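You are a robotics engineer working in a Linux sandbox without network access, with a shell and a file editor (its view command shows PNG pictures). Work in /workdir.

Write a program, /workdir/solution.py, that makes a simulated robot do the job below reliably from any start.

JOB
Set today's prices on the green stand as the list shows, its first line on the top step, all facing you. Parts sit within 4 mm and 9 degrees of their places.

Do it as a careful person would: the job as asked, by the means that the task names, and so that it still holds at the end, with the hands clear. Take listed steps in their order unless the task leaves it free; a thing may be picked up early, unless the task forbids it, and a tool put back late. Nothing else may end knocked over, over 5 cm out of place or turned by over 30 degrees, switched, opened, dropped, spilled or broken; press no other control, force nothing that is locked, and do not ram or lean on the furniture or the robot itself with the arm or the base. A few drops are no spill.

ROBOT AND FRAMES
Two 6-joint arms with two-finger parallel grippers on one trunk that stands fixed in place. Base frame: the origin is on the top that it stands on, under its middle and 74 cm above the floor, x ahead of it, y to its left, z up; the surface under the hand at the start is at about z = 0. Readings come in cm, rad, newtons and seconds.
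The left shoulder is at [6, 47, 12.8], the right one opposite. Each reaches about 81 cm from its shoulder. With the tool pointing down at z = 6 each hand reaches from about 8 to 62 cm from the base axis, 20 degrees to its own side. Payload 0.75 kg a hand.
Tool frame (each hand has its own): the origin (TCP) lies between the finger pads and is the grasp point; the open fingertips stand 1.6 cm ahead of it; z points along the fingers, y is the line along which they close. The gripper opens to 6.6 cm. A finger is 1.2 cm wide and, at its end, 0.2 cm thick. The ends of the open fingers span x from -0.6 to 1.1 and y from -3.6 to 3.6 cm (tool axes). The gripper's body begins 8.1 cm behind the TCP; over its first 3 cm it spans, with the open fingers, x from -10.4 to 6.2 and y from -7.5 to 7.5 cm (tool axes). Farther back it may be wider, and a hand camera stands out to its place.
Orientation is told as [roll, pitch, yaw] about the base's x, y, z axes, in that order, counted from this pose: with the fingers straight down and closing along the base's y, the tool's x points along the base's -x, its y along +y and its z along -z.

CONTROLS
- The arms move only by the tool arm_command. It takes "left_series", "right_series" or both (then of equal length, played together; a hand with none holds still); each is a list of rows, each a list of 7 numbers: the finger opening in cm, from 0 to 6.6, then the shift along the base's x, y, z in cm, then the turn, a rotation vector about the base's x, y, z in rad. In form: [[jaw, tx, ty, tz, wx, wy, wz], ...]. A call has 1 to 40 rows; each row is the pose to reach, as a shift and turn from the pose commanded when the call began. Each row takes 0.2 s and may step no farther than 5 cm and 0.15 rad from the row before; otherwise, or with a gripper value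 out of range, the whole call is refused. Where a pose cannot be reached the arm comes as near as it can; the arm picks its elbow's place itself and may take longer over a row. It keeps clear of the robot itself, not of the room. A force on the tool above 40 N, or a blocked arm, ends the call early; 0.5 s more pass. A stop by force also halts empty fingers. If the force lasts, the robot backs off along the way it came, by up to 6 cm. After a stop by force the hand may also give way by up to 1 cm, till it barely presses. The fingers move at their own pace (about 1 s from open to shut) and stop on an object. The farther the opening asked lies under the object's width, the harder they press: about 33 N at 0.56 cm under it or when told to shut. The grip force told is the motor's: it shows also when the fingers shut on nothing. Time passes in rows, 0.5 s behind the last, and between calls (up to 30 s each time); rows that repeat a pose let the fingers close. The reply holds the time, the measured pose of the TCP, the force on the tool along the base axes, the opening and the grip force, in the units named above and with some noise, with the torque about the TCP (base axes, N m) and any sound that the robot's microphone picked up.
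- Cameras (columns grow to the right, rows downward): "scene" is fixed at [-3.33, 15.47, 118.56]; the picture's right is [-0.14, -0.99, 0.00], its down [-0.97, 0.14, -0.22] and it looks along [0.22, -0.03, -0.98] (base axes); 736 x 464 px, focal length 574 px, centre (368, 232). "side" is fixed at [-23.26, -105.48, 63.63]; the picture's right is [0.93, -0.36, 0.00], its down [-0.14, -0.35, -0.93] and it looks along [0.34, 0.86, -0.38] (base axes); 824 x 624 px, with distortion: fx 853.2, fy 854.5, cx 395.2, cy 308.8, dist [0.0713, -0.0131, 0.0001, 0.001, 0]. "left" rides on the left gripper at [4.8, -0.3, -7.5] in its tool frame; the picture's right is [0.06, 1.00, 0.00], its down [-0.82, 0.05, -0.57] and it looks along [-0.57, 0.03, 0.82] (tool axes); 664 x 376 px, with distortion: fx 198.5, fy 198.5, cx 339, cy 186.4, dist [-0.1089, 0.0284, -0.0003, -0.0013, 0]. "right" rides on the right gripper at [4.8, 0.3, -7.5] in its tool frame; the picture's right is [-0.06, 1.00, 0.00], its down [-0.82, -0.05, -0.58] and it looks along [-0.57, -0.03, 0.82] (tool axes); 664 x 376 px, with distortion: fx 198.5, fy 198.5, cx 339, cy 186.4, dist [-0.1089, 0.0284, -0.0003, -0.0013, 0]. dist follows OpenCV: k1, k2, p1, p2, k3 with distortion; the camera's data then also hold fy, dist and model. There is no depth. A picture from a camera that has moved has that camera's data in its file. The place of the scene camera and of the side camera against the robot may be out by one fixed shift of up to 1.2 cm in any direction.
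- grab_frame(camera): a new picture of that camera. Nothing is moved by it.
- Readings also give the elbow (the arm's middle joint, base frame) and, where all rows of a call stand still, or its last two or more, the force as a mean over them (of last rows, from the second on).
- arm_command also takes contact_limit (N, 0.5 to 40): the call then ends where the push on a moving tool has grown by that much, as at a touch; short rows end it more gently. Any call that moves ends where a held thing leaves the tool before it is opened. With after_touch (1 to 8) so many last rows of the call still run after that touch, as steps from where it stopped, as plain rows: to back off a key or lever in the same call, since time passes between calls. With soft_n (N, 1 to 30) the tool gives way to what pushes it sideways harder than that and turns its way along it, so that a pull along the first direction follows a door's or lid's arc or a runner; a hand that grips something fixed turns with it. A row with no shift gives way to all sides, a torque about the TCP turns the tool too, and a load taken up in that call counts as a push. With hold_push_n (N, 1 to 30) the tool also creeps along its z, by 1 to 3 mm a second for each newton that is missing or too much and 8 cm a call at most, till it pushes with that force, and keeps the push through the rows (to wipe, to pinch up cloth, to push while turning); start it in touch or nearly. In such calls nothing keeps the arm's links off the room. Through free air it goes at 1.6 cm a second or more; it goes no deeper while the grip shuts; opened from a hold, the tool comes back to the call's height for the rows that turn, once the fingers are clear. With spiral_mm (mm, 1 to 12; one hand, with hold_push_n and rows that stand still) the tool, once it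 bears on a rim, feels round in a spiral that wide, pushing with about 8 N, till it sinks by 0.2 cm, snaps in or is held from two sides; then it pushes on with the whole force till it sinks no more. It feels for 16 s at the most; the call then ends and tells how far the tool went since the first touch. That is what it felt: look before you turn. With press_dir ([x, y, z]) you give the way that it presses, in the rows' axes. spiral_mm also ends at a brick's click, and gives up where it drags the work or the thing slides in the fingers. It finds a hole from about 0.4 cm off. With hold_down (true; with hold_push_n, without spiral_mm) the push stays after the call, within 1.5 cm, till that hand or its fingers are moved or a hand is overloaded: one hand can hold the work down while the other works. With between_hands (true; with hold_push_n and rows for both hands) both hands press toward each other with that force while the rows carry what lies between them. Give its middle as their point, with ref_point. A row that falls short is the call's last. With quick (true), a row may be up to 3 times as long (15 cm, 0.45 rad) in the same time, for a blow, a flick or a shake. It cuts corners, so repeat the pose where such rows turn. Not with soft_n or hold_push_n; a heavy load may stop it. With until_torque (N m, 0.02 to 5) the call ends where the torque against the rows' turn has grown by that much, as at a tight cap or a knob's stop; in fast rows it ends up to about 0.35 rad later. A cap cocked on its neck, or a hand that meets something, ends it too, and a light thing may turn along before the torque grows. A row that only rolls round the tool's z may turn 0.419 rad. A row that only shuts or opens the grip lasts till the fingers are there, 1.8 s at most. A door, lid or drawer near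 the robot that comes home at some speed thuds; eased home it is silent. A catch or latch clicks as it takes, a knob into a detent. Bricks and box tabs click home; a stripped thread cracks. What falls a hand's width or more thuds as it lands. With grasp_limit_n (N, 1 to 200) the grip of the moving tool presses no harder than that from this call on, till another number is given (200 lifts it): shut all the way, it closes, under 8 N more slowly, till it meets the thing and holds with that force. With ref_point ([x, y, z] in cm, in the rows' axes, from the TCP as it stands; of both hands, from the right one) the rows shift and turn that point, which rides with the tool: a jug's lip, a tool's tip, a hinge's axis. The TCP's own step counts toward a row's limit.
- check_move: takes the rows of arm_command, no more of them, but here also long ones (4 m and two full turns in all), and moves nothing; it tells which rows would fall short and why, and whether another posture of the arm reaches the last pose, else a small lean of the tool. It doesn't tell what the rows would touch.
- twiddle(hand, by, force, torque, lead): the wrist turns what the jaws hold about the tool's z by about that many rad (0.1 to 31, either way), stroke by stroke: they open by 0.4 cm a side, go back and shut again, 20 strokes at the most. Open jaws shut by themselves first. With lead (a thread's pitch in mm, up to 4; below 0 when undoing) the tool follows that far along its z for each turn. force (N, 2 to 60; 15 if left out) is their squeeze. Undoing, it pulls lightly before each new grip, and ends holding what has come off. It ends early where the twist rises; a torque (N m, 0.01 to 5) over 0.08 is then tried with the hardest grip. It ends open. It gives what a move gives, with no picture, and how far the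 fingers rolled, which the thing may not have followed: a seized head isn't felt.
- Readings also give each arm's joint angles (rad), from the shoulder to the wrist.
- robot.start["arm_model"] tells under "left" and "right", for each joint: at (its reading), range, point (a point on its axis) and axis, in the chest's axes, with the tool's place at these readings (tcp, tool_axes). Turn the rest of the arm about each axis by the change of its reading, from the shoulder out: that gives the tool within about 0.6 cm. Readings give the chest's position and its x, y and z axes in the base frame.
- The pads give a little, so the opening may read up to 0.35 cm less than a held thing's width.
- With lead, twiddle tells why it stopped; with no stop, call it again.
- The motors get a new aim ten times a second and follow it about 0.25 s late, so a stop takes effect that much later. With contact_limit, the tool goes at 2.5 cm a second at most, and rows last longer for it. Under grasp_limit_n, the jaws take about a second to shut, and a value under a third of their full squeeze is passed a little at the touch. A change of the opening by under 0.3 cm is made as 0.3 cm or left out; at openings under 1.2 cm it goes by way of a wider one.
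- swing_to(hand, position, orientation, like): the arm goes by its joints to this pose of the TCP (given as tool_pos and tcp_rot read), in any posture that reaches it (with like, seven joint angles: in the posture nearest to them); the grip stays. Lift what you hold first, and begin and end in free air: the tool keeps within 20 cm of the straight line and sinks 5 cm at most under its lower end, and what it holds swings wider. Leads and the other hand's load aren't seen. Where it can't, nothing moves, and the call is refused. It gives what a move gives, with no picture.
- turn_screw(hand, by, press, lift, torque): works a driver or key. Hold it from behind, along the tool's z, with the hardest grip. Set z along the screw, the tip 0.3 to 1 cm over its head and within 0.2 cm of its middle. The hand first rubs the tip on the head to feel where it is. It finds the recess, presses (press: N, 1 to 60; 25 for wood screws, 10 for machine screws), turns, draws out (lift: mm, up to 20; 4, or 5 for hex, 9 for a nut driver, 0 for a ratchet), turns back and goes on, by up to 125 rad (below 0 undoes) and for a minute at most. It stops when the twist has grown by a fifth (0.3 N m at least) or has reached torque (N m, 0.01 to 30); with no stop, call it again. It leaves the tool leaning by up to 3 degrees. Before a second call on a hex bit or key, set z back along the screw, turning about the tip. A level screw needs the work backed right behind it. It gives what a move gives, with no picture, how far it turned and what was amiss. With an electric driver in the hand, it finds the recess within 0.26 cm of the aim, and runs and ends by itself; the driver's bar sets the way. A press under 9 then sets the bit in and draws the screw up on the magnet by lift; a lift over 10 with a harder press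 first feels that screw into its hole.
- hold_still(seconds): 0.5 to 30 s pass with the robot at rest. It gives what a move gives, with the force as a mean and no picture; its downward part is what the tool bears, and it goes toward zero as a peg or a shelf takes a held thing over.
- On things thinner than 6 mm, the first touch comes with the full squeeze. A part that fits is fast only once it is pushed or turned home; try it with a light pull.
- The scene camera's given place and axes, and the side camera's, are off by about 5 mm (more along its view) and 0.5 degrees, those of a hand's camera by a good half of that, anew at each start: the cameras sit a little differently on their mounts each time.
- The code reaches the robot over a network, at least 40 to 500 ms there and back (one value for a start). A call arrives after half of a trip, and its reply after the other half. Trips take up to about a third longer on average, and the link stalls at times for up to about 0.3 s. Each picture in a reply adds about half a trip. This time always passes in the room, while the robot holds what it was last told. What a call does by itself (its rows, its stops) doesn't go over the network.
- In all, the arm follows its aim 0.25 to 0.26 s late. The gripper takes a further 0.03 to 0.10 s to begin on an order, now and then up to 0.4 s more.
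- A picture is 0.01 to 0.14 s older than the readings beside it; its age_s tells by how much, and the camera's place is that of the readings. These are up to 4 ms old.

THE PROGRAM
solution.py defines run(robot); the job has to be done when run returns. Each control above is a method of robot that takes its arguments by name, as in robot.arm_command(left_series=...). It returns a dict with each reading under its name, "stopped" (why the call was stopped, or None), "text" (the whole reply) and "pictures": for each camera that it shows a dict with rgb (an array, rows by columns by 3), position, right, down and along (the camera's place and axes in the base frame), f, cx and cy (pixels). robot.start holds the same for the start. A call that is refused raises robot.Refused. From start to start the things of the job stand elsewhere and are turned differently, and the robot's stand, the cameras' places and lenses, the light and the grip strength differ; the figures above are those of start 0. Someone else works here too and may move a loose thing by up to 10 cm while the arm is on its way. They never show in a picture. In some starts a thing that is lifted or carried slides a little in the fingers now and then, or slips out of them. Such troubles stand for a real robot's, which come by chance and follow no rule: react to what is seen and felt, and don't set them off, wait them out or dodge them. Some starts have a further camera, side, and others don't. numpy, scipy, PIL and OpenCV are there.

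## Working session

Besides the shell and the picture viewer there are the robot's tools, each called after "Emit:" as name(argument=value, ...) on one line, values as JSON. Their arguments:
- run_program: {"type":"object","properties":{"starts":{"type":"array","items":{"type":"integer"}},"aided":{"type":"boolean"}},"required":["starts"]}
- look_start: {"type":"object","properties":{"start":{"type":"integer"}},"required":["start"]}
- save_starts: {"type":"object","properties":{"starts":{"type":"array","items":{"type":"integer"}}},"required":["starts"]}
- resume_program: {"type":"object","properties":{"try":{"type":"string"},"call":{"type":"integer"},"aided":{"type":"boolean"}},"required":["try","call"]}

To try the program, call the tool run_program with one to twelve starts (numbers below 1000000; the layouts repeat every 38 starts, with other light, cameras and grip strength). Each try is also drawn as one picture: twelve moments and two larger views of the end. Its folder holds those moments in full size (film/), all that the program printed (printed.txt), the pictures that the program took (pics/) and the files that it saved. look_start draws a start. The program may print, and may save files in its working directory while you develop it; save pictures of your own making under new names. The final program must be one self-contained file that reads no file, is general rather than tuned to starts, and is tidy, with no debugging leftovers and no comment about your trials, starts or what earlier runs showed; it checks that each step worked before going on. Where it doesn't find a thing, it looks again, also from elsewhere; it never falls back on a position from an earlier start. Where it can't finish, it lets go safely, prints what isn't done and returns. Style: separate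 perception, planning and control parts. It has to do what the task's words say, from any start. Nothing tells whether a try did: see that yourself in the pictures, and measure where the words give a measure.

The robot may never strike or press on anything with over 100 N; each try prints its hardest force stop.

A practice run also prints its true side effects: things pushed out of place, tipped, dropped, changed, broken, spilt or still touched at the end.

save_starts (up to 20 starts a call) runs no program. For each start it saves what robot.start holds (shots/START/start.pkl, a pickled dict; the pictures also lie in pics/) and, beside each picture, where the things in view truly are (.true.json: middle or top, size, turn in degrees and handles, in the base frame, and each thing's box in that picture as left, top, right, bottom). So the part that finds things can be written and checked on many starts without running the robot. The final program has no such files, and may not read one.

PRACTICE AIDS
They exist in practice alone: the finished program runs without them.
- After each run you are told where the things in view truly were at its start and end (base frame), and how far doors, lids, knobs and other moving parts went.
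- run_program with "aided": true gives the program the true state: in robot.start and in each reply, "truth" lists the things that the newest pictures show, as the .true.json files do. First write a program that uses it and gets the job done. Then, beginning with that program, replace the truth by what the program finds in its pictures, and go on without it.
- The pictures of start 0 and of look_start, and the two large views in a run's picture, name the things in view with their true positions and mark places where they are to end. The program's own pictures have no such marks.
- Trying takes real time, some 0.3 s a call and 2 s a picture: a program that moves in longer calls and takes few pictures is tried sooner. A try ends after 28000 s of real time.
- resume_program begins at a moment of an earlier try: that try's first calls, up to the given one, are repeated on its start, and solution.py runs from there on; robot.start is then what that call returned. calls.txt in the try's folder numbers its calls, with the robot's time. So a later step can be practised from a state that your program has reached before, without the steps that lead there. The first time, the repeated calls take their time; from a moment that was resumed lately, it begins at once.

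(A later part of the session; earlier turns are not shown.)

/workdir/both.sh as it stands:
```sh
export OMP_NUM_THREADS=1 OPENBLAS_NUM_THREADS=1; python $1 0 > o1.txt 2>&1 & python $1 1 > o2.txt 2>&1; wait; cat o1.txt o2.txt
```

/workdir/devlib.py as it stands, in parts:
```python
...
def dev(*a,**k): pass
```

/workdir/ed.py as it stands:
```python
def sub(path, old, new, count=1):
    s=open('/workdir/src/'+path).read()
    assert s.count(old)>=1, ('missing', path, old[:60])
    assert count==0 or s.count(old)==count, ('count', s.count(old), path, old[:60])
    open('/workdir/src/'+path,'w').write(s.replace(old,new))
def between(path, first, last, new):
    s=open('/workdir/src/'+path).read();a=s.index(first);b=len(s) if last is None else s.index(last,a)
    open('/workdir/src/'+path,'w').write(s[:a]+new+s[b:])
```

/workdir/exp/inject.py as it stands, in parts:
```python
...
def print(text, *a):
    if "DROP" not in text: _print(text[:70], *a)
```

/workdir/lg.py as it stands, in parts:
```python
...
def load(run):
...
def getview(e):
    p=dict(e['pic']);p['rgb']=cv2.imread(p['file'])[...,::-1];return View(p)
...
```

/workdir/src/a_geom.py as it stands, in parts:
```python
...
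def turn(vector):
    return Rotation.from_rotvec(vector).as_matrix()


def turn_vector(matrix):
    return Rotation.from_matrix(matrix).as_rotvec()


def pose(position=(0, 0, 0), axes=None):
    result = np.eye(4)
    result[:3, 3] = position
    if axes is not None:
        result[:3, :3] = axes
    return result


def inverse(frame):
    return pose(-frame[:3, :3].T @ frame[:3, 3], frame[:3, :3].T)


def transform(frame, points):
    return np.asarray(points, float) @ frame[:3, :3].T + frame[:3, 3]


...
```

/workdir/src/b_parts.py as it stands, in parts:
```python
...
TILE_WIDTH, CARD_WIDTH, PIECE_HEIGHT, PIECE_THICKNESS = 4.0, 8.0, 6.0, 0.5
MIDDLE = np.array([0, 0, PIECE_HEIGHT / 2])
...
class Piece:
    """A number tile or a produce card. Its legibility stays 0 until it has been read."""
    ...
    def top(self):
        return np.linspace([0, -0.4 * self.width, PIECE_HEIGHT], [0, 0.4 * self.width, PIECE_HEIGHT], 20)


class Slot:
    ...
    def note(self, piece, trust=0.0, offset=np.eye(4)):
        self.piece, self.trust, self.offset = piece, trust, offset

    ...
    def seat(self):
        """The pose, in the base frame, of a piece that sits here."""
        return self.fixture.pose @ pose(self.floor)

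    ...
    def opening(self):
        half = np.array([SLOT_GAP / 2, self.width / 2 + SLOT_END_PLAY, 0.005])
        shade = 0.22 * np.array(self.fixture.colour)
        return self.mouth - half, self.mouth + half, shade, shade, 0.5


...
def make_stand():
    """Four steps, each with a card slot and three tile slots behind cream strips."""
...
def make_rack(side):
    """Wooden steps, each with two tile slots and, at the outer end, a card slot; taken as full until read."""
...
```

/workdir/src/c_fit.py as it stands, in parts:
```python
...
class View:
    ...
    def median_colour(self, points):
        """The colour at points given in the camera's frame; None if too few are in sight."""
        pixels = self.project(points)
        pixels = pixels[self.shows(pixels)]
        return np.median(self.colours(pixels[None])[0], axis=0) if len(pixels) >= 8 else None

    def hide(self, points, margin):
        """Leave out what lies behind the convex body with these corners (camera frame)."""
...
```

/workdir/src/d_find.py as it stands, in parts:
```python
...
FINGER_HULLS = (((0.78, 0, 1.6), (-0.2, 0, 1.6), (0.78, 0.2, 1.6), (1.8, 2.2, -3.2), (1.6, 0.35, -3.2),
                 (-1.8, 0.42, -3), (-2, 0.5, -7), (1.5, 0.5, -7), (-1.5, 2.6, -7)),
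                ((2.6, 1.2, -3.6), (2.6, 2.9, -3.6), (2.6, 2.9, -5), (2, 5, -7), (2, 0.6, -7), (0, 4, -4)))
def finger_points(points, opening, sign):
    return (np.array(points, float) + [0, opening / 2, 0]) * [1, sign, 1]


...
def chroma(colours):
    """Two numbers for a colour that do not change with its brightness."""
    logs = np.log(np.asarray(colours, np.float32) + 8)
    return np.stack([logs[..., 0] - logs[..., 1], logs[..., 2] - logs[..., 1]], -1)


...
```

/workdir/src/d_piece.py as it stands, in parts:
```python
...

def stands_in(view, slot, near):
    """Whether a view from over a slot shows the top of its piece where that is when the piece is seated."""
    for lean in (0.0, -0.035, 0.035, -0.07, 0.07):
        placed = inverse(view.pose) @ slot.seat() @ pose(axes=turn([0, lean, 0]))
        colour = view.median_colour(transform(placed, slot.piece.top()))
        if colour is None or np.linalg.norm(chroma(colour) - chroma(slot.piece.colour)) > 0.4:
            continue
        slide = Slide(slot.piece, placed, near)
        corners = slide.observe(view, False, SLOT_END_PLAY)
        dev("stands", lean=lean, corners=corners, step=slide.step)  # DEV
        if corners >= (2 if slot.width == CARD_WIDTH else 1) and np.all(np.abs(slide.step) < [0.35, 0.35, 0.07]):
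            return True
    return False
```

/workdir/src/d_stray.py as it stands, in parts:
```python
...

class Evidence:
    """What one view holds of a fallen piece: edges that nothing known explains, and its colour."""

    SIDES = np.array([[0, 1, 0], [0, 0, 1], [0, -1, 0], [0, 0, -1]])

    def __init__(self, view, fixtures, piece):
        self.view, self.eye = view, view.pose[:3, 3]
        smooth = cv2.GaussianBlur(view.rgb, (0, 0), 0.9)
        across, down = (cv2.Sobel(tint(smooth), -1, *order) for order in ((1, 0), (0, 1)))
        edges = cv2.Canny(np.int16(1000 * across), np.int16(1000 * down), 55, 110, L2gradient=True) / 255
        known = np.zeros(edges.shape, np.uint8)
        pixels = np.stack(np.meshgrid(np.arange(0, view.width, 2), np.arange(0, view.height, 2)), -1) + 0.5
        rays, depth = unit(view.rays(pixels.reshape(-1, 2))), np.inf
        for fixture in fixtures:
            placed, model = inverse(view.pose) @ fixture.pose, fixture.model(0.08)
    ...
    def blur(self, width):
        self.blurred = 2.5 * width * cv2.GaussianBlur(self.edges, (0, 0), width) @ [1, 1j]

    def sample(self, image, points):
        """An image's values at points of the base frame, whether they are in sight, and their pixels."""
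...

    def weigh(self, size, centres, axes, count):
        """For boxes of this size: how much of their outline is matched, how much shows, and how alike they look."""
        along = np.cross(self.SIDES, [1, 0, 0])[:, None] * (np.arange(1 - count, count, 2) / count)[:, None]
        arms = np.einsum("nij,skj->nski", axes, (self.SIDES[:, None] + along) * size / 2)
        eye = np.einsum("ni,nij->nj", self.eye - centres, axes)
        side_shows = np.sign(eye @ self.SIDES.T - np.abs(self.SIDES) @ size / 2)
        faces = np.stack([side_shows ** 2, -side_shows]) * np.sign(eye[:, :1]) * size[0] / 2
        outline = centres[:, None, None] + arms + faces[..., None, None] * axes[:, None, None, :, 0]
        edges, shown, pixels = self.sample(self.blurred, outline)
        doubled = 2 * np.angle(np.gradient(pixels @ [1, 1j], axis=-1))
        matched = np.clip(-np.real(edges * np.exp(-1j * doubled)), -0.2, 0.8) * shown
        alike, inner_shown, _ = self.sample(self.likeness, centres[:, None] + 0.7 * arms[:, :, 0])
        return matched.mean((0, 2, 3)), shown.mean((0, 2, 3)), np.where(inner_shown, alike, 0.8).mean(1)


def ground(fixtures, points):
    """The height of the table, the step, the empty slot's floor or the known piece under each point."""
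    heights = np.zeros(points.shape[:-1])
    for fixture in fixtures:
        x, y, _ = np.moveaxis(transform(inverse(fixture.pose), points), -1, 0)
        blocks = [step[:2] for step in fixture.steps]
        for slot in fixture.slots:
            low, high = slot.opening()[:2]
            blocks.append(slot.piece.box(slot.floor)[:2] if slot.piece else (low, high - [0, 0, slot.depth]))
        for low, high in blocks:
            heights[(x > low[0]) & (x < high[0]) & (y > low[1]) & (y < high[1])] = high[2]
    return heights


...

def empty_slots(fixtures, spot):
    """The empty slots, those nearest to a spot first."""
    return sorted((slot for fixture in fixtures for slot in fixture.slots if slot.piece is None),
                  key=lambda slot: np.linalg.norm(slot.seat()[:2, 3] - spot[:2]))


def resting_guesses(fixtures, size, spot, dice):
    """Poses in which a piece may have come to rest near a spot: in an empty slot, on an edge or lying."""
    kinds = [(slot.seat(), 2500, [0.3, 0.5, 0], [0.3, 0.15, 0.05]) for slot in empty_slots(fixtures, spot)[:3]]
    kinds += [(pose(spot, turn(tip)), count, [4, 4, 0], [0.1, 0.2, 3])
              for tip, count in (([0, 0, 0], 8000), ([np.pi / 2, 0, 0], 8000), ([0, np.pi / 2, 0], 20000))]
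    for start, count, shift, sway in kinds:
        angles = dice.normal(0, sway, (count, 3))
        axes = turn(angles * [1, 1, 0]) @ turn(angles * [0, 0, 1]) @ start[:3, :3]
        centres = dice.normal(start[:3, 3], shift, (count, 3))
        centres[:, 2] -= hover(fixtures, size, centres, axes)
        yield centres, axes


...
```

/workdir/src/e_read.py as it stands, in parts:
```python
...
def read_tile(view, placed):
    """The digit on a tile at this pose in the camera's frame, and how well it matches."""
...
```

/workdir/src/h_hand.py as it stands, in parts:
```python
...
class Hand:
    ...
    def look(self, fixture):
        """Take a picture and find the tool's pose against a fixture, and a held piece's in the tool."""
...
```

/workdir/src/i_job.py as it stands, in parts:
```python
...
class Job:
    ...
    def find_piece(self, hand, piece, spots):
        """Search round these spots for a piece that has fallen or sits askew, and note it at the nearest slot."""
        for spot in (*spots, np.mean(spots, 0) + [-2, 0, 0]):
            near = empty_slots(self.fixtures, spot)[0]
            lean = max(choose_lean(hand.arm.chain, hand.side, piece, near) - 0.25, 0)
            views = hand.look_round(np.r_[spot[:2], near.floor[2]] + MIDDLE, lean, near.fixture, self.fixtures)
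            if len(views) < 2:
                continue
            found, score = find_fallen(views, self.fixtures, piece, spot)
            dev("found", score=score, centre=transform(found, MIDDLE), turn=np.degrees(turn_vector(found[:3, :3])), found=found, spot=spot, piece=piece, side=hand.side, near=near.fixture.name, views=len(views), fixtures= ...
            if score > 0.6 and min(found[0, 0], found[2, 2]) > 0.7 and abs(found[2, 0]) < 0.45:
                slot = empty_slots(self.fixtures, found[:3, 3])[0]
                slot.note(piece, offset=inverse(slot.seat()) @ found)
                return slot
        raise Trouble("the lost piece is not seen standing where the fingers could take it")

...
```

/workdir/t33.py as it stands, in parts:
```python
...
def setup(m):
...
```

```bash
cd /workdir && cp src/d_stray.py exp/d_stray_general.py && python - <<'E'
from ed import *
between('d_stray.py','    def weigh(','def ground(','''    def weigh(self, size, centres, axes, rims):
        """For boxes of this size: how much of their outline is matched, how much shows, and how alike they look."""
        eye = np.einsum("ni,nij->nj", self.eye - centres, axes)
        side_shows = np.sign(eye @ SIDES.T - np.abs(SIDES) @ size / 2)
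        faces = np.stack([side_shows ** 2, -side_shows]) * np.sign(eye[:, :1]) * size[0] / 2
        edges, shown, pixels = self.sample(self.blurred, rims + faces[..., None, None] * axes[:, None, None, :, 0])
        doubled = 2 * np.angle(np.gradient(pixels @ [1, 1j], axis=-1))
        matched = np.clip(-np.real(edges * np.exp(-1j * doubled)), -0.2, 0.8) * shown
        alike, inner_shown, _ = self.sample(self.likeness, 0.3 * centres[:, None] + 0.7 * rims[:, :, 0])
        return matched.mean((0, 2, 3)), shown.mean((0, 2, 3)), np.where(inner_shown, alike, 0.8).mean(1)


''')
sub('d_stray.py','''    SIDES = np.array([[0, 1, 0], [0, 0, 1], [0, -1, 0], [0, 0, -1]])

''','')
sub('d_stray.py','class Evidence:','''SIDES = np.array([[0, 1, 0], [0, 0, 1], [0, -1, 0], [0, 0, -1]])


class Evidence:''')
between('d_stray.py','def ground(','def empty_slots','''def ground(fixtures, points, slots=()):
    """The height of the table, the step or, for the slots given, the slot's floor under each point."""
    heights = np.zeros(points.shape[:-1])
    for fixture in fixtures:
        x, y, _ = np.moveaxis(transform(inverse(fixture.pose), points), -1, 0)
        levels = [(low, high, high[2]) for low, high, *_ in fixture.steps]
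        levels += [(*slot.opening()[:2], slot.floor[2]) for slot in fixture.slots if slot in slots]
        for low, high, height in levels:
            heights[(x > low[0]) & (x < high[0]) & (y > low[1]) & (y < high[1])] = height
    return heights


def rim_points(size, centres, axes, shares):
    """Points along the four sides of boxes, at these shares of the way from each side's middle to its end."""
    rim = (SIDES[:, None] + np.cross(SIDES, [1, 0, 0])[:, None] * shares[:, None]) * size / 2
    return centres[:, None, None] + np.einsum("nij,skj->nski", axes, rim)


''')
between('d_stray.py','def resting_guesses',None,'''class Search:
    """Looks for a piece that stands near a spot: leaning or cocked in an empty slot, or beside one."""

    def __init__(self, views, fixtures, piece, spot):
        self.fixtures, self.slots, self.size = fixtures, empty_slots(fixtures, spot)[:3], piece.high - piece.low
        self.evidence = [Evidence(view, fixtures, piece) for view in views]
        self.dice = np.random.default_rng(0)

    def gap(self, centres, axes):
        """How far the piece would have to sink from each of these poses till it rests."""
        points = rim_points(self.size, centres, axes, np.linspace(-1, 1, 6, endpoint=False))
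        return np.min(points[..., 2] - ground(self.fixtures, points, self.slots), (1, 2))

    def score(self, centres, axes):
        rims = rim_points(self.size, centres, axes, np.linspace(-0.83, 0.83, 6))
        rims[..., 2] = np.maximum(rims[..., 2], ground(self.fixtures, rims))
        matched, shown, alike = np.mean([each.weigh(self.size, centres, axes, rims) for each in self.evidence], 0)
        unsupported = np.clip(np.abs(self.gap(centres, axes)) - 0.2, 0, 1.5)
        return matched / np.maximum(shown, 0.5) + 0.3 * alike - 0.1 * unsupported

    def guesses(self):
        for slot, (shift, yaw) in itertools.product(self.slots, (([0.3, 0.5, 0], 0.05), ([1.2, 1.2, 0], 0.25))):
            axes = turn(self.dice.normal(0, [0.3, 0.15, yaw], (2500, 3))) @ slot.seat()[:3, :3]
            centres = self.dice.normal(slot.seat()[:3, 3], shift, (2500, 3))
            centres[:, 2] -= self.gap(centres, axes)
            best = np.argsort(-self.score(centres, axes))[:15]
            yield centres[best], axes[best]

    def climb(self, centres, axes, stride):
        """Try small changes to each pose and keep the best of each; the best poses come first."""
        steps = self.dice.normal(0, stride, (len(centres), 2000 // len(centres), 6))
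        steps[:, 0] = 0
        centres = (centres[:, None] + steps[..., :3]).reshape(-1, 3)
        axes = turn(steps[..., 3:].reshape(-1, 3) / 3) @ np.repeat(axes, steps.shape[1], 0)
        scores = self.score(centres, axes).reshape(steps.shape[:2])
        best = (scores.argmax(1) + steps.shape[1] * np.arange(len(scores)))[np.argsort(-scores.max(1))]
        return centres[best], axes[best]

    def best(self):
        """The pose that the views bear out best, and its score."""
        centres = axes = None
        for width, keep in ((3.5, 90), (2.2, 45), (1.4, 18), (0.9, 6)):
            for each in self.evidence:
                each.blur(width)
            if centres is None:
                centres, axes = map(np.concatenate, zip(*self.guesses()))
            for stride in np.geomspace(0.09, 0.025, 8) * width:
                centres, axes = self.climb(centres[:keep], axes[:keep], stride)
        return pose(centres[0], axes[0]) @ pose(-MIDDLE), self.score(centres, axes)[0]


def find_standing(views, fixtures, piece, spot):
    """The pose of a piece that stands near a spot, borne out by its digit or its rim's colour; or None."""
    found, score = Search(views, fixtures, piece, spot).best()
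    if piece.width == TILE_WIDTH:
        readings = [read_tile(view, inverse(view.pose) @ found) for view in views]
        known = any(digit == piece.digit and legibility > 0 for digit, legibility in readings)
    else:
        known = np.mean([shows_rim(view, inverse(view.pose) @ found, piece) for view in views]) > 0.7
    dev("found", score=score, known=known, centre=transform(found, MIDDLE), turn=np.degrees(turn_vector(found[:3, :3])), found=found, spot=spot, piece=piece, near=empty_slots(fixtures, spot)[0].fixture.name, views=len(views), fixtures={f.name: (f.pose, [s.piece and (s.piece.width, s.piece.colour, s.trust) for s in f.slots]) for f in fixtures})  # DEV
    upright = min(found[0, 0], found[2, 2]) > 0.7 and abs(found[2, 0]) < 0.45
    return found if upright and score > (0.55 if known else 0.8) else None
''')
sub('d_piece.py','''        colour = view.median_colour(transform(placed, slot.piece.top()))
        if colour is None or np.linalg.norm(chroma(colour) - chroma(slot.piece.colour)) > 0.4:
''','''        if not shows_rim(view, placed, slot.piece):
''')
sub('d_piece.py','def stands_in','''def shows_rim(view, placed, piece):
    """Whether a piece's colour shows where its top is at this pose in the camera's frame."""
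    colour = view.median_colour(transform(placed, piece.top()))
    return colour is not None and np.linalg.norm(chroma(colour) - chroma(piece.colour)) < 0.4


def stands_in''')
between('i_job.py','            if len(views) < 2:','                slot = empty_slots','''            found = find_standing(views, self.fixtures, piece, spot) if len(views) > 1 else None
            if found is not None:
''')
E
cat > t34.py <<'E'
from lg import *
import devlib
from t33 import setup
S=[]
for m in pickle.load(open('v/drops.pkl','rb')): S.append((m['key'],m))
for m in pickle.load(open('v/found.pkl','rb')): S.append((m['key'],m))
G={};devlib.dev=lambda k,**d:G.update(d);last=None
for n,(key,m) in enumerate(S):
    if n%2!=int(sys.argv[1]): continue
    if 'e' in m:
        e=m['e'];FX=[make_stand(),make_rack('left'),make_rack('right')];V=[];W=m['W'];p=e['piece'];pc=Piece(p['width'],p['colour'],p['digit']);spot=e['spot']
        for f in FX:
            f.pose,c=e['fixtures'][f.name]
            for s,x in zip(f.slots,c): s.note(x and Piece(x[0],x[1]),x[2] if x else 0)
        for i,pic,cam,mount,*_ in m['views']:
            v=getview(dict(pic=pic));v.pose=cam;[v.hide(transform(inverse(mount),finger_points(h,3,sg)),2) for sg in(-1,1) for h in FINGER_HULLS];V.append(v)
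    else: FX,V,W=setup(m);pc=m['piece'];spot=m['seat'][:3,3]
    t0=time.time();r=find_standing(V,FX,pc,spot);t=m['t'];Q=W@G['found'];e=transform(Q,MIDDLE)-t['centre'];tilt=np.degrees(np.arccos(Q[2,2]));good=np.abs(e).max()<.25 and abs(tilt-t['tilt'])<4.5
    tag='%.2f'%G['score']+'k'*bool(G['known'])+'C'*(pc.width==8)
    if t['tilt']>45 and r is None: print('L'+tag[1:],end=' ')
    elif good and r is not None: print('U'+tag[1:],end=' ')
    else: print('\n',key,tag,'accepted' if r is not None else 'missed',e.round(2),'tilt %.0f/%d'%(tilt,t['tilt']),'%.0fs'%(time.time()-t0))
E
sh both.sh t34.py
```

```text
 013_start28:356 0.72 missed [5.08 0.4  2.18] tilt 8/10 4s
L.66 U.75k 
 013_start28:579 0.78k accepted [0.22 0.06 0.15] tilt 5/10 4s
U.75k U.66k L.67 U.75k 
 013_start32:274 0.70kC accepted [ 0.28 -0.13 -0.  ] tilt 6/10 4s
U.74k U.73k U.75kC L.61 L.61 U.84k 
 013_start33:444 0.69 missed [ 2.85  0.6  -3.58] tilt 34/2 4s
L.86k L.80 L.63 L.62 L.68 U.80kC U.73k U.71kC L.50C U.75k L.69 L.63C U.70k 
 014_start37:440 0.65 missed [ 0.5  -6.85  1.58] tilt 41/10 4s
U.74k 
 014_start37:738 0.77 missed [ 2.98 -3.28 -3.59] tilt 27/4 4s
U.73kC L.64 L.65 U.70k 
 014_start37:2259 0.73k accepted [0.18 0.03 0.45] tilt 8/10 4s
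L.72 
 014_start37:2372 0.70C missed [-0.01 -0.05  0.19] tilt 9/10 4s
U.70k U.72k L.81 L.70kC L.70kC U.73kC L.75 L.60 L.73 L.68 L.62 L.77k 
 014_start69:1213 0.85 missed [ 5.14 -5.49  0.94] tilt 74/1 4s

 014_start69:1239 0.81 missed [ 5.12 -5.51  0.95] tilt 73/1 4s

 014_start69:1380 0.64kC accepted [1.54 0.12 2.7 ] tilt 25/90 4s

 014_start69:1522 0.79 missed [-0.06 -5.59 -0.18] tilt 75/1 4s

 014_start69:1548 0.85 missed [-0.03 -5.57 -0.29] tilt 75/1 4s
U.72k U.73k L.59 
 014_start77:876 0.73kC accepted [ 0.15 -0.08  0.52] tilt 7/0 4s
L.62 U.74k L.63 U.73k 
 014_start77:1732 0.59 missed [-1.09 -1.73  1.17] tilt 20/10 4s
U.69kC U.77k 
 013_start28:542 0.79kC accepted [0.26 0.13 0.16] tilt 6/10 4s
U.73k L.59C U.78k 
 013_start30:1011 0.76k accepted [0.26 0.13 0.11] tilt 6/10 4s
U.78k U.76k 
 013_start32:391 0.67k accepted [-0.08  0.03  0.27] tilt 1/0 4s
U.79k L.59 
 013_start32:618 0.73 missed [ 0.01 -0.02  0.08] tilt 32/30 4s
L.61 L.60 U.77kC L.73 L.58C U.71kC L.67 U.80k U.71k U.68k 
 013_start35:734 0.73kC accepted [ 0.28 -0.11  0.06] tilt 6/10 4s
U.71k U.80k L.67C L.65C U.76k U.72k U.72k 
 014_start37:782 0.89k accepted [2.87 8.27 1.56] tilt 1/0 4s
U.77kC L.60 U.65k 
 014_start37:2246 0.68 missed [0.27 0.12 0.42] tilt 8/10 4s
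L.68 L.66 U.76kC U.82k L.80 L.73 L.68kC U.71k L.73 L.77 L.70 U.74k L.54 L.77k L.80k 
 014_start69:1226 0.82 missed [ 5.12 -5.53  0.98] tilt 74/1 4s
L.63C L.66kC 
 014_start69:1535 0.81 missed [-0.05 -5.62 -0.17] tilt 75/1 4s
U.76kC U.75k L.59 L.61 L.63 L.64 L.65 L.67 
 014_start77:1719 0.67 missed [ 5.45 -4.59  2.36] tilt 5/10 3s
U.73k 
```

```bash
cd /workdir && ls && wc -l src/*.py && cat mkdev.sh && cat src/d_stray.py
```

```text
both.sh
cnt.py
crop.py
dev0.py
devlib.py
ed.py
exp
explib.py
fnd.py
jumps.py
lg.py
mkdev.sh
mkdrops.py
mkheld.py
mont.py
mv.py
o1.txt
o2.txt
pics
refit.py
rep.py
runs
shots
show.py
sl.py
sl2.py
slipout.py
solution.py
src
src_bak1
src_bak2
start0
strip.py
t1.py
t10.py
t11.py
t12.py
t13.py
t14.py
t15.py
t16.py
t17.py
t18.py
t19.py
t2.py
t20.py
t21.py
t22.py
t23.py
t24.py
t25.py
t25m.py
t26.py
t27.py
t28.py
t29.py
t3.py
t30.py
t31.py
t32.py
t33.py
t34.py
t4.py
t5.py
t6.py
t7.py
t8.py
t9.py
v
   55 src/a_geom.py
  115 src/b_parts.py
  245 src/c_fit.py
   84 src/d_find.py
  113 src/d_piece.py
  144 src/d_stray.py
  179 src/e_read.py
   83 src/f_plan.py
  195 src/g_arm.py
  225 src/h_hand.py
  157 src/i_job.py
   23 src/z_dev.py
 1618 total
cat src/[a-z]_*.py > solution.py


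# =============================================================================
# Perception: a piece that has fallen, searched for in several views at once
# =============================================================================

SIDES = np.array([[0, 1, 0], [0, 0, 1], [0, -1, 0], [0, 0, -1]])


class Evidence:
    """What one view holds of a fallen piece: edges that nothing known explains, and its colour."""

    def __init__(self, view, fixtures, piece):
        self.view, self.eye = view, view.pose[:3, 3]
        smooth = cv2.GaussianBlur(view.rgb, (0, 0), 0.9)
        across, down = (cv2.Sobel(tint(smooth), -1, *order) for order in ((1, 0), (0, 1)))
        edges = cv2.Canny(np.int16(1000 * across), np.int16(1000 * down), 55, 110, L2gradient=True) / 255
        known = np.zeros(edges.shape, np.uint8)
        pixels = np.stack(np.meshgrid(np.arange(0, view.width, 2), np.arange(0, view.height, 2)), -1) + 0.5
        rays, depth = unit(view.rays(pixels.reshape(-1, 2))), np.inf
        for fixture in fixtures:
            placed, model = inverse(view.pose) @ fixture.pose, fixture.model(0.08)
            for pixel in model.outline(view, placed, model.edges(view, placed)[0])[0]:
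                cv2.circle(known, np.int32(pixel + 0.5).tolist(), 1, 1, -1)
            depth = np.minimum(depth, model.cast(inverse(placed)[:3, 3], rays @ placed[:3, :3])[0])
        self.depth = depth.reshape(pixels.shape[:2])
        doubled = np.angle(np.sum((across + 1j * down) ** 2, 2))
        self.edges = np.dstack([np.cos(doubled), np.sin(doubled)]) * (edges * (1 - 0.6 * known))[..., None]
        self.blurred = None
        bare = [fixture.colour if (seen := bare_colour(view, fixture)) is None else seen for fixture in fixtures]
        own, other = (np.min([np.linalg.norm(chroma(smooth) - chroma(colour), axis=2) for colour in colours], 0)
                      for colours in ((piece.colour, WHITE), bare))
        self.likeness = np.clip(3 * other / (own + other) - 0.7, 0, 1)

    def blur(self, width):
        self.blurred = 2.5 * width * cv2.GaussianBlur(self.edges, (0, 0), width) @ [1, 1j]

    def sample(self, image, points):
        """An image's values at points of the base frame, whether they are in sight, and their pixels."""
        local = np.float32(points - self.eye) @ np.float32(self.view.pose[:3, :3])
        pixels = self.view.project(local) + 0.5
        shown = self.view.shows(pixels)
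        columns, rows = np.moveaxis(pixels.astype(int) * shown[..., None], -1, 0)
        shown &= np.linalg.norm(local, axis=-1) < self.depth[rows // 2, columns // 2] + 0.3
        return image[rows, columns], shown, pixels

    def weigh(self, size, centres, axes, rims):
        """For boxes of this size: how much of their outline is matched, how much shows, and how alike they look."""
        eye = np.einsum("ni,nij->nj", self.eye - centres, axes)
        side_shows = np.sign(eye @ SIDES.T - np.abs(SIDES) @ size / 2)
        faces = np.stack([side_shows ** 2, -side_shows]) * np.sign(eye[:, :1]) * size[0] / 2
        edges, shown, pixels = self.sample(self.blurred, rims + faces[..., None, None] * axes[:, None, None, :, 0])
        doubled = 2 * np.angle(np.gradient(pixels @ [1, 1j], axis=-1))
        matched = np.clip(-np.real(edges * np.exp(-1j * doubled)), -0.2, 0.8) * shown
        alike, inner_shown, _ = self.sample(self.likeness, 0.3 * centres[:, None] + 0.7 * rims[:, :, 0])
        return matched.mean((0, 2, 3)), shown.mean((0, 2, 3)), np.where(inner_shown, alike, 0.8).mean(1)


def ground(fixtures, points, slots=()):
    """The height of the table, the step or, for the slots given, the slot's floor under each point."""
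    heights = np.zeros(points.shape[:-1])
    for fixture in fixtures:
        x, y, _ = np.moveaxis(transform(inverse(fixture.pose), points), -1, 0)
        levels = [(low, high, high[2]) for low, high, *_ in fixture.steps]
        levels += [(*slot.opening()[:2], slot.floor[2]) for slot in fixture.slots if slot in slots]
        for low, high, height in levels:
            heights[(x > low[0]) & (x < high[0]) & (y > low[1]) & (y < high[1])] = height
    return heights


def rim_points(size, centres, axes, shares):
    """Points along the four sides of boxes, at these shares of the way from each side's middle to its end."""
    rim = (SIDES[:, None] + np.cross(SIDES, [1, 0, 0])[:, None] * shares[:, None]) * size / 2
    return centres[:, None, None] + np.einsum("nij,skj->nski", axes, rim)


def empty_slots(fixtures, spot):
    """The empty slots, those nearest to a spot first."""
    return sorted((slot for fixture in fixtures for slot in fixture.slots if slot.piece is None),
                  key=lambda slot: np.linalg.norm(slot.seat()[:2, 3] - spot[:2]))


class Search:
    """Looks for a piece that stands near a spot: leaning or cocked in an empty slot, or beside one."""

    def __init__(self, views, fixtures, piece, spot):
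        self.fixtures, self.slots, self.size = fixtures, empty_slots(fixtures, spot)[:3], piece.high - piece.low
        self.evidence = [Evidence(view, fixtures, piece) for view in views]
        self.dice = np.random.default_rng(0)

    def gap(self, centres, axes):
        """How far the piece would have to sink from each of these poses till it rests."""
        points = rim_points(self.size, centres, axes, np.linspace(-1, 1, 6, endpoint=False))
        return np.min(points[..., 2] - ground(self.fixtures, points, self.slots), (1, 2))

    def score(self, centres, axes):
        rims = rim_points(self.size, centres, axes, np.linspace(-0.83, 0.83, 6))
        rims[..., 2] = np.maximum(rims[..., 2], ground(self.fixtures, rims))
        matched, shown, alike = np.mean([each.weigh(self.size, centres, axes, rims) for each in self.evidence], 0)
        unsupported = np.clip(np.abs(self.gap(centres, axes)) - 0.2, 0, 1.5)
        return matched / np.maximum(shown, 0.5) + 0.3 * alike - 0.1 * unsupported

    def guesses(self):
        for slot, (shift, yaw) in itertools.product(self.slots, (([0.3, 0.5, 0], 0.05), ([1.2, 1.2, 0], 0.25))):
            axes = turn(self.dice.normal(0, [0.3, 0.15, yaw], (2500, 3))) @ slot.seat()[:3, :3]
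            centres = self.dice.normal(slot.seat()[:3, 3], shift, (2500, 3))
            centres[:, 2] -= self.gap(centres, axes)
            best = np.argsort(-self.score(centres, axes))[:15]
            yield centres[best], axes[best]

    def climb(self, centres, axes, stride):
        """Try small changes to each pose and keep the best of each; the best poses come first."""
        steps = self.dice.normal(0, stride, (len(centres), 2000 // len(centres), 6))
        steps[:, 0] = 0
        centres = (centres[:, None] + steps[..., :3]).reshape(-1, 3)
        axes = turn(steps[..., 3:].reshape(-1, 3) / 3) @ np.repeat(axes, steps.shape[1], 0)
        scores = self.score(centres, axes).reshape(steps.shape[:2])
        best = (scores.argmax(1) + steps.shape[1] * np.arange(len(scores)))[np.argsort(-scores.max(1))]
        return centres[best], axes[best]

    def best(self):
        """The pose that the views bear out best, and its score."""
        centres = axes = None
        for width, keep in ((3.5, 90), (2.2, 45), (1.4, 18), (0.9, 6)):
            for each in self.evidence:
                each.blur(width)
            if centres is None:
                centres, axes = map(np.concatenate, zip(*self.guesses()))
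            for stride in np.geomspace(0.09, 0.025, 8) * width:
                centres, axes = self.climb(centres[:keep], axes[:keep], stride)
        return pose(centres[0], axes[0]) @ pose(-MIDDLE), self.score(centres, axes)[0]


def find_standing(views, fixtures, piece, spot):
    """The pose of a piece that stands near a spot, borne out by its digit or its rim's colour; or None."""
    found, score = Search(views, fixtures, piece, spot).best()
    if piece.width == TILE_WIDTH:
        readings = [read_tile(view, inverse(view.pose) @ found) for view in views]
        known = any(digit == piece.digit and legibility > 0 for digit, legibility in readings)
    else:
        known = np.mean([shows_rim(view, inverse(view.pose) @ found, piece) for view in views]) > 0.7
    dev("found", score=score, known=known, centre=transform(found, MIDDLE), turn=np.degrees(turn_vector(found[:3, :3])), found=found, spot=spot, piece=piece, near=empty_slots(fixtures, spot)[0].fixture.name, views=len(views), fixtures={f.name: (f.pose, [s.piece and (s.piece.width, s.piece.colour, s.trust) for s in f.slots]) for f in fixtures})  # DEV
    upright = min(found[0, 0], found[2, 2]) > 0.7 and abs(found[2, 0]) < 0.45
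    return found if upright and score > (0.55 if known else 0.8) else None
```

```bash
cd /workdir && cat src/i_job.py src/z_dev.py && cat t34.py both.sh exp/inject.py
```

```text
# =============================================================================
# The job
# =============================================================================

RACK_VIEWS = ((-7, -5.5, 19), (-7, -3, 19), (-7.5, -8, 16), (-5, -5, 23), (-1, -5, 17), (4, 3, 22))
LIST_VIEWS = ((19, 33, 0.7, 0.0), (23, 38, 0.58, 0.0), (21, 30, 0.82, 0.0), (23, 36, 0.66, 0.45), (23, 28, 0.66, -0.5))
EXTRA_LEANS = (0.0, 0.0, 0.07, -0.05, 0.03)


class Job:
    """What is known about the table, and the steps of the job."""

    def __init__(self, robot):
        self.robot = robot
        self.hands = {side: Hand(robot, side) for side in OUTWARD}
        self.stand, self.racks = make_stand(), {side: make_rack(side) for side in OUTWARD}
        self.fixtures = [self.stand, *self.racks.values()]
        self.lines, self.done = None, []

    def fixed_views(self):
        """New pictures from the cameras that stand still, each taken when it is asked for."""
        for camera in ("scene", "side"):
            if camera in self.robot.start["pictures"]:
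                yield View(self.robot.grab_frame(camera=camera)["pictures"][camera])

    def use(self, side):
        """A hand, with the other one out of its way."""
        for other, hand in self.hands.items():
            if other != side:
                hand.park()
        return self.hands[side]

    def find_fixtures(self):
        missing = list(self.fixtures)
        for shift in ([0, 0, 0], [-6, 6, 4]):
            for side, hand in self.hands.items():
                hand.arm.travel([pose(np.multiply(shift, [1, OUTWARD[side], 1])) @ rest_pose(side)], 4.5)
            for view in self.fixed_views():
                for fixture in list(missing):
                    found, share = find_fixture(view, fixture)
                    dev("fixture", name=fixture.name, share=share, at=None if found is None else found[:3, 3])  # DEV
                    if share > 0.55:
                        fixture.pose = found
                        missing.remove(fixture)
                if not missing:
                    return
        raise Trouble(f"the {missing[0].name} is not to be seen")

    def survey_rack(self, side):
        """Read the tiles and the cards in a rack, from as many places as that takes."""
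        rack = self.racks[side]
        front = rack.slots[0].mouth[0]
        for x, y, z in ((-front, 1.5, 26), *RACK_VIEWS):
            if all(slot.piece.legibility > WELL_READ for slot in rack.slots if slot.piece):
                return
            with attempt():
                hand = self.use(side)
                hand.arm.jaw = AJAR
                hand.travel([rack.pose @ pose([front + x, y * OUTWARD[side], z], working_axes(side))], 4.5)
                _, view = hand.look(rack)
                for slot in rack.slots:
                    read_slot(view, slot)
                dev("rack", seen=str([None if s.piece is None else (s.piece.digit, round(float(s.piece.legibility), 2)) if s.width == 4 else round(hue(s.piece.colour)) for s in rack.slots]))  # DEV

    def list_views(self):
        """Pictures that may show the list: the fixed cameras' first, then the hands'."""
        yield from self.fixed_views()
        for side, (x, y, pitch, yaw) in itertools.product(OUTWARD, LIST_VIEWS):
            axes = turn([0, 0, yaw * OUTWARD[side]]) @ turn([0, -pitch, 0]) @ DOWN
            with attempt():
                hand = self.use(side)
                hand.arm.jaw = WIDE_OPEN
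                hand.travel([pose([x, y * OUTWARD[side], 38], axes)], 4.5)
            yield self.hands[side].picture()

    def read_prices(self):
        """Read the list, and again from elsewhere while the racks do not hold all that it asks for."""
        for self.lines in read_lists(self.list_views()):
            if len(self.plan()) == len(self.stand.slots):
                break
        if self.lines is None:
            raise Trouble("the price list cannot be read")

    def plan(self):
        return plan_moves(self.lines, self.stand, self.racks, {side: hand.arm.chain for side, hand in self.hands.items()})

    def move(self, side, source, target):
        """Bring a piece into its slot of the stand. After a failed try, go on from wherever it then is."""
        hand, piece = self.use(side), source.piece
        lean = choose_lean(hand.arm.chain, side, piece, target)
        for extra_lean in EXTRA_LEANS:
            dev("move", side=side, src=(source.row, source.column), dst=(target.row, target.column), lean=np.degrees(lean + extra_lean), seat=target.seat(), stand=self.stand.pose)  # DEV
            with attempt():
                hand.pick(source, lean + extra_lean, self.fixtures)
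                hand.place(target, self.fixtures)
            if not target.is_seated():
                source = self.recover(hand, piece, source)
            if target.is_seated():
                self.done.append(target)
                return

    def recover(self, hand, piece, source):
        """Free the hand, putting what it still holds back into its rack. Gives the slot that the piece is at."""
        for slot in sorted(reversed(self.racks[hand.side].slots), key=lambda slot: slot is not source):
            if hand.piece and hand.holds() and slot.piece is None and slot.width == piece.width:
                with attempt():
                    hand.place(slot, self.fixtures)
                    return slot
        spot = hand.tool()[:3, 3]
        with attempt():
            hand.let_go()
        return source if source.piece is piece else self.find_piece(hand, piece, [spot, source.seat()[:3, 3]])

    def find_piece(self, hand, piece, spots):
        """Search round these spots for a piece that has fallen or sits askew, and note it at the nearest slot."""
        for spot in (*spots, np.mean(spots, 0) + [-2, 0, 0]):
            near = empty_slots(self.fixtures, spot)[0]
            lean = max(choose_lean(hand.arm.chain, hand.side, piece, near) - 0.25, 0)
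            views = hand.look_round(np.r_[spot[:2], near.floor[2]] + MIDDLE, lean, near.fixture, self.fixtures)
            found = find_standing(views, self.fixtures, piece, spot) if len(views) > 1 else None
            if found is not None:
                slot = empty_slots(self.fixtures, found[:3, 3])[0]
                slot.note(piece, offset=inverse(slot.seat()) @ found)
                return slot
        raise Trouble("the lost piece is not seen standing where the fingers could take it")

    def do(self):
        self.find_fixtures()
        for hand in self.hands.values():
            hand.calibrate()
        for side in ("right", "left"):
            self.survey_rack(side)
        self.read_prices()
        for move in self.plan():
            with attempt():
                self.move(*move)

    def finish(self):
        """Take the hands away and tell what is left undone."""
        for hand in self.hands.values():
            with attempt():
                hand.park()
        next(self.fixed_views())  # DEV
        undone = [slot for slot in self.stand.slots if slot not in self.done]
        for slot in undone:
            print(f"Not done: {slot} " + ("has a piece that was not seen to sit right." if slot.piece else "is empty."))
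        if not undone:
            print("The prices are set.")


def run(robot):
    job = Job(robot)
    with attempt():
        job.do()
    job.finish()

import pickle as _pk, traceback as _tb, time as _tm
_LOG = []
def dev(kind, **data):
    for k, v in list(data.items()):
        if isinstance(v, Model): data[k] = {a: getattr(v, a) for a in ("low", "high", "top", "side", "trust") if hasattr(v, a)}
        elif isinstance(v, (Fit, Piece)): data[k] = {a: b for a, b in vars(v).items() if a != "obs"}
    _LOG.append((kind, data))
class _Proxy:
    def __init__(s, r): s.r = r; s.start = r.start; s.Refused = r.Refused
    def __getattr__(s, name):
        def call(**k):
            r = getattr(s.r, name)(**k)
            c = dict(r); c["pictures"] = {n: {a: b for a, b in p.items() if a != "rgb"} for n, p in r.get("pictures", {}).items()}
            _LOG.append((name, dict(args=k, reply=c))); return r
        return call
_run = run
def run(robot):
    t = _tm.process_time()
    _LOG.append(("start", dict(reply={k: v for k, v in robot.start.items() if k != "pictures"})))
    try: _run(_Proxy(robot))
    except Exception: print(_tb.format_exc()[-900:])
    _pk.dump(_LOG, open("log.pkl", "wb")); print("cpu", round(_tm.process_time() - t))
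from lg import *
import devlib
from t33 import setup
S=[]
for m in pickle.load(open('v/drops.pkl','rb')): S.append((m['key'],m))
for m in pickle.load(open('v/found.pkl','rb')): S.append((m['key'],m))
G={};devlib.dev=lambda k,**d:G.update(d);last=None
for n,(key,m) in enumerate(S):
    if n%2!=int(sys.argv[1]): continue
    if 'e' in m:
        e=m['e'];FX=[make_stand(),make_rack('left'),make_rack('right')];V=[];W=m['W'];p=e['piece'];pc=Piece(p['width'],p['colour'],p['digit']);spot=e['spot']
        for f in FX:
            f.pose,c=e['fixtures'][f.name]
            for s,x in zip(f.slots,c): s.note(x and Piece(x[0],x[1]),x[2] if x else 0)
        for i,pic,cam,mount,*_ in m['views']:
            v=getview(dict(pic=pic));v.pose=cam;[v.hide(transform(inverse(mount),finger_points(h,3,sg)),2) for sg in(-1,1) for h in FINGER_HULLS];V.append(v)
    else: FX,V,W=setup(m);pc=m['piece'];spot=m['seat'][:3,3]
    t0=time.time();r=find_standing(V,FX,pc,spot);t=m['t'];Q=W@G['found'];e=transform(Q,MIDDLE)-t['centre'];tilt=np.degrees(np.arccos(Q[2,2]));good=np.abs(e).max()<.25 and abs(tilt-t['tilt'])<4.5
    tag='%.2f'%G['score']+'k'*bool(G['known'])+'C'*(pc.width==8)
    if t['tilt']>45 and r is None: print('L'+tag[1:],end=' ')
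    elif good and r is not None: print('U'+tag[1:],end=' ')
    else: print('\n',key,tag,'accepted' if r is not None else 'missed',e.round(2),'tilt %.0f/%d'%(tilt,t['tilt']),'%.0fs'%(time.time()-t0))
export OMP_NUM_THREADS=1 OPENBLAS_NUM_THREADS=1; python $1 0 > o1.txt 2>&1 & python $1 1 > o2.txt 2>&1; wait; cat o1.txt o2.txt

_place = Hand.place
def _dropping(hand, slot, fixtures):
    if not hasattr(Hand, "rng"): Hand.rng = np.random.default_rng(int(abs(hand.robot.start["left_tool_pos"][0]) * 1000 + abs(hand.robot.start["right_tool_pos"][1]) * 100)); Hand.dropped = []
    if hand.piece not in Hand.dropped and Hand.rng.random() < 0.55:
        Hand.dropped.append(hand.piece)
        here = hand.arm.commanded(); top = Hand.rng.uniform(0, 3); side_ = Hand.rng.normal(0, 0.3)
        rows = [[0.0, 0, side_, top, 0, 0, 0]] + [[1.3, 0, side_, top + z, 0, 0, 0] for z in (0.5, 1, 2, 4, 6, 7)] + [[0.0, 0, side_, top + 7, 0, 0, 0]] * 2
        hand.arm.note(hand.robot.arm_command(**{hand.side + "_series": rows}))
        hand.arm.friction.travelled([hand.arm.joints - hand.arm.chain.solve(here, hand.arm.joints)])
        raise Trouble("DROP")
    _place(hand, slot, fixtures)
Hand.place = _dropping
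_print = print
def print(text, *a):
    if "DROP" not in text: _print(text[:70], *a)
```

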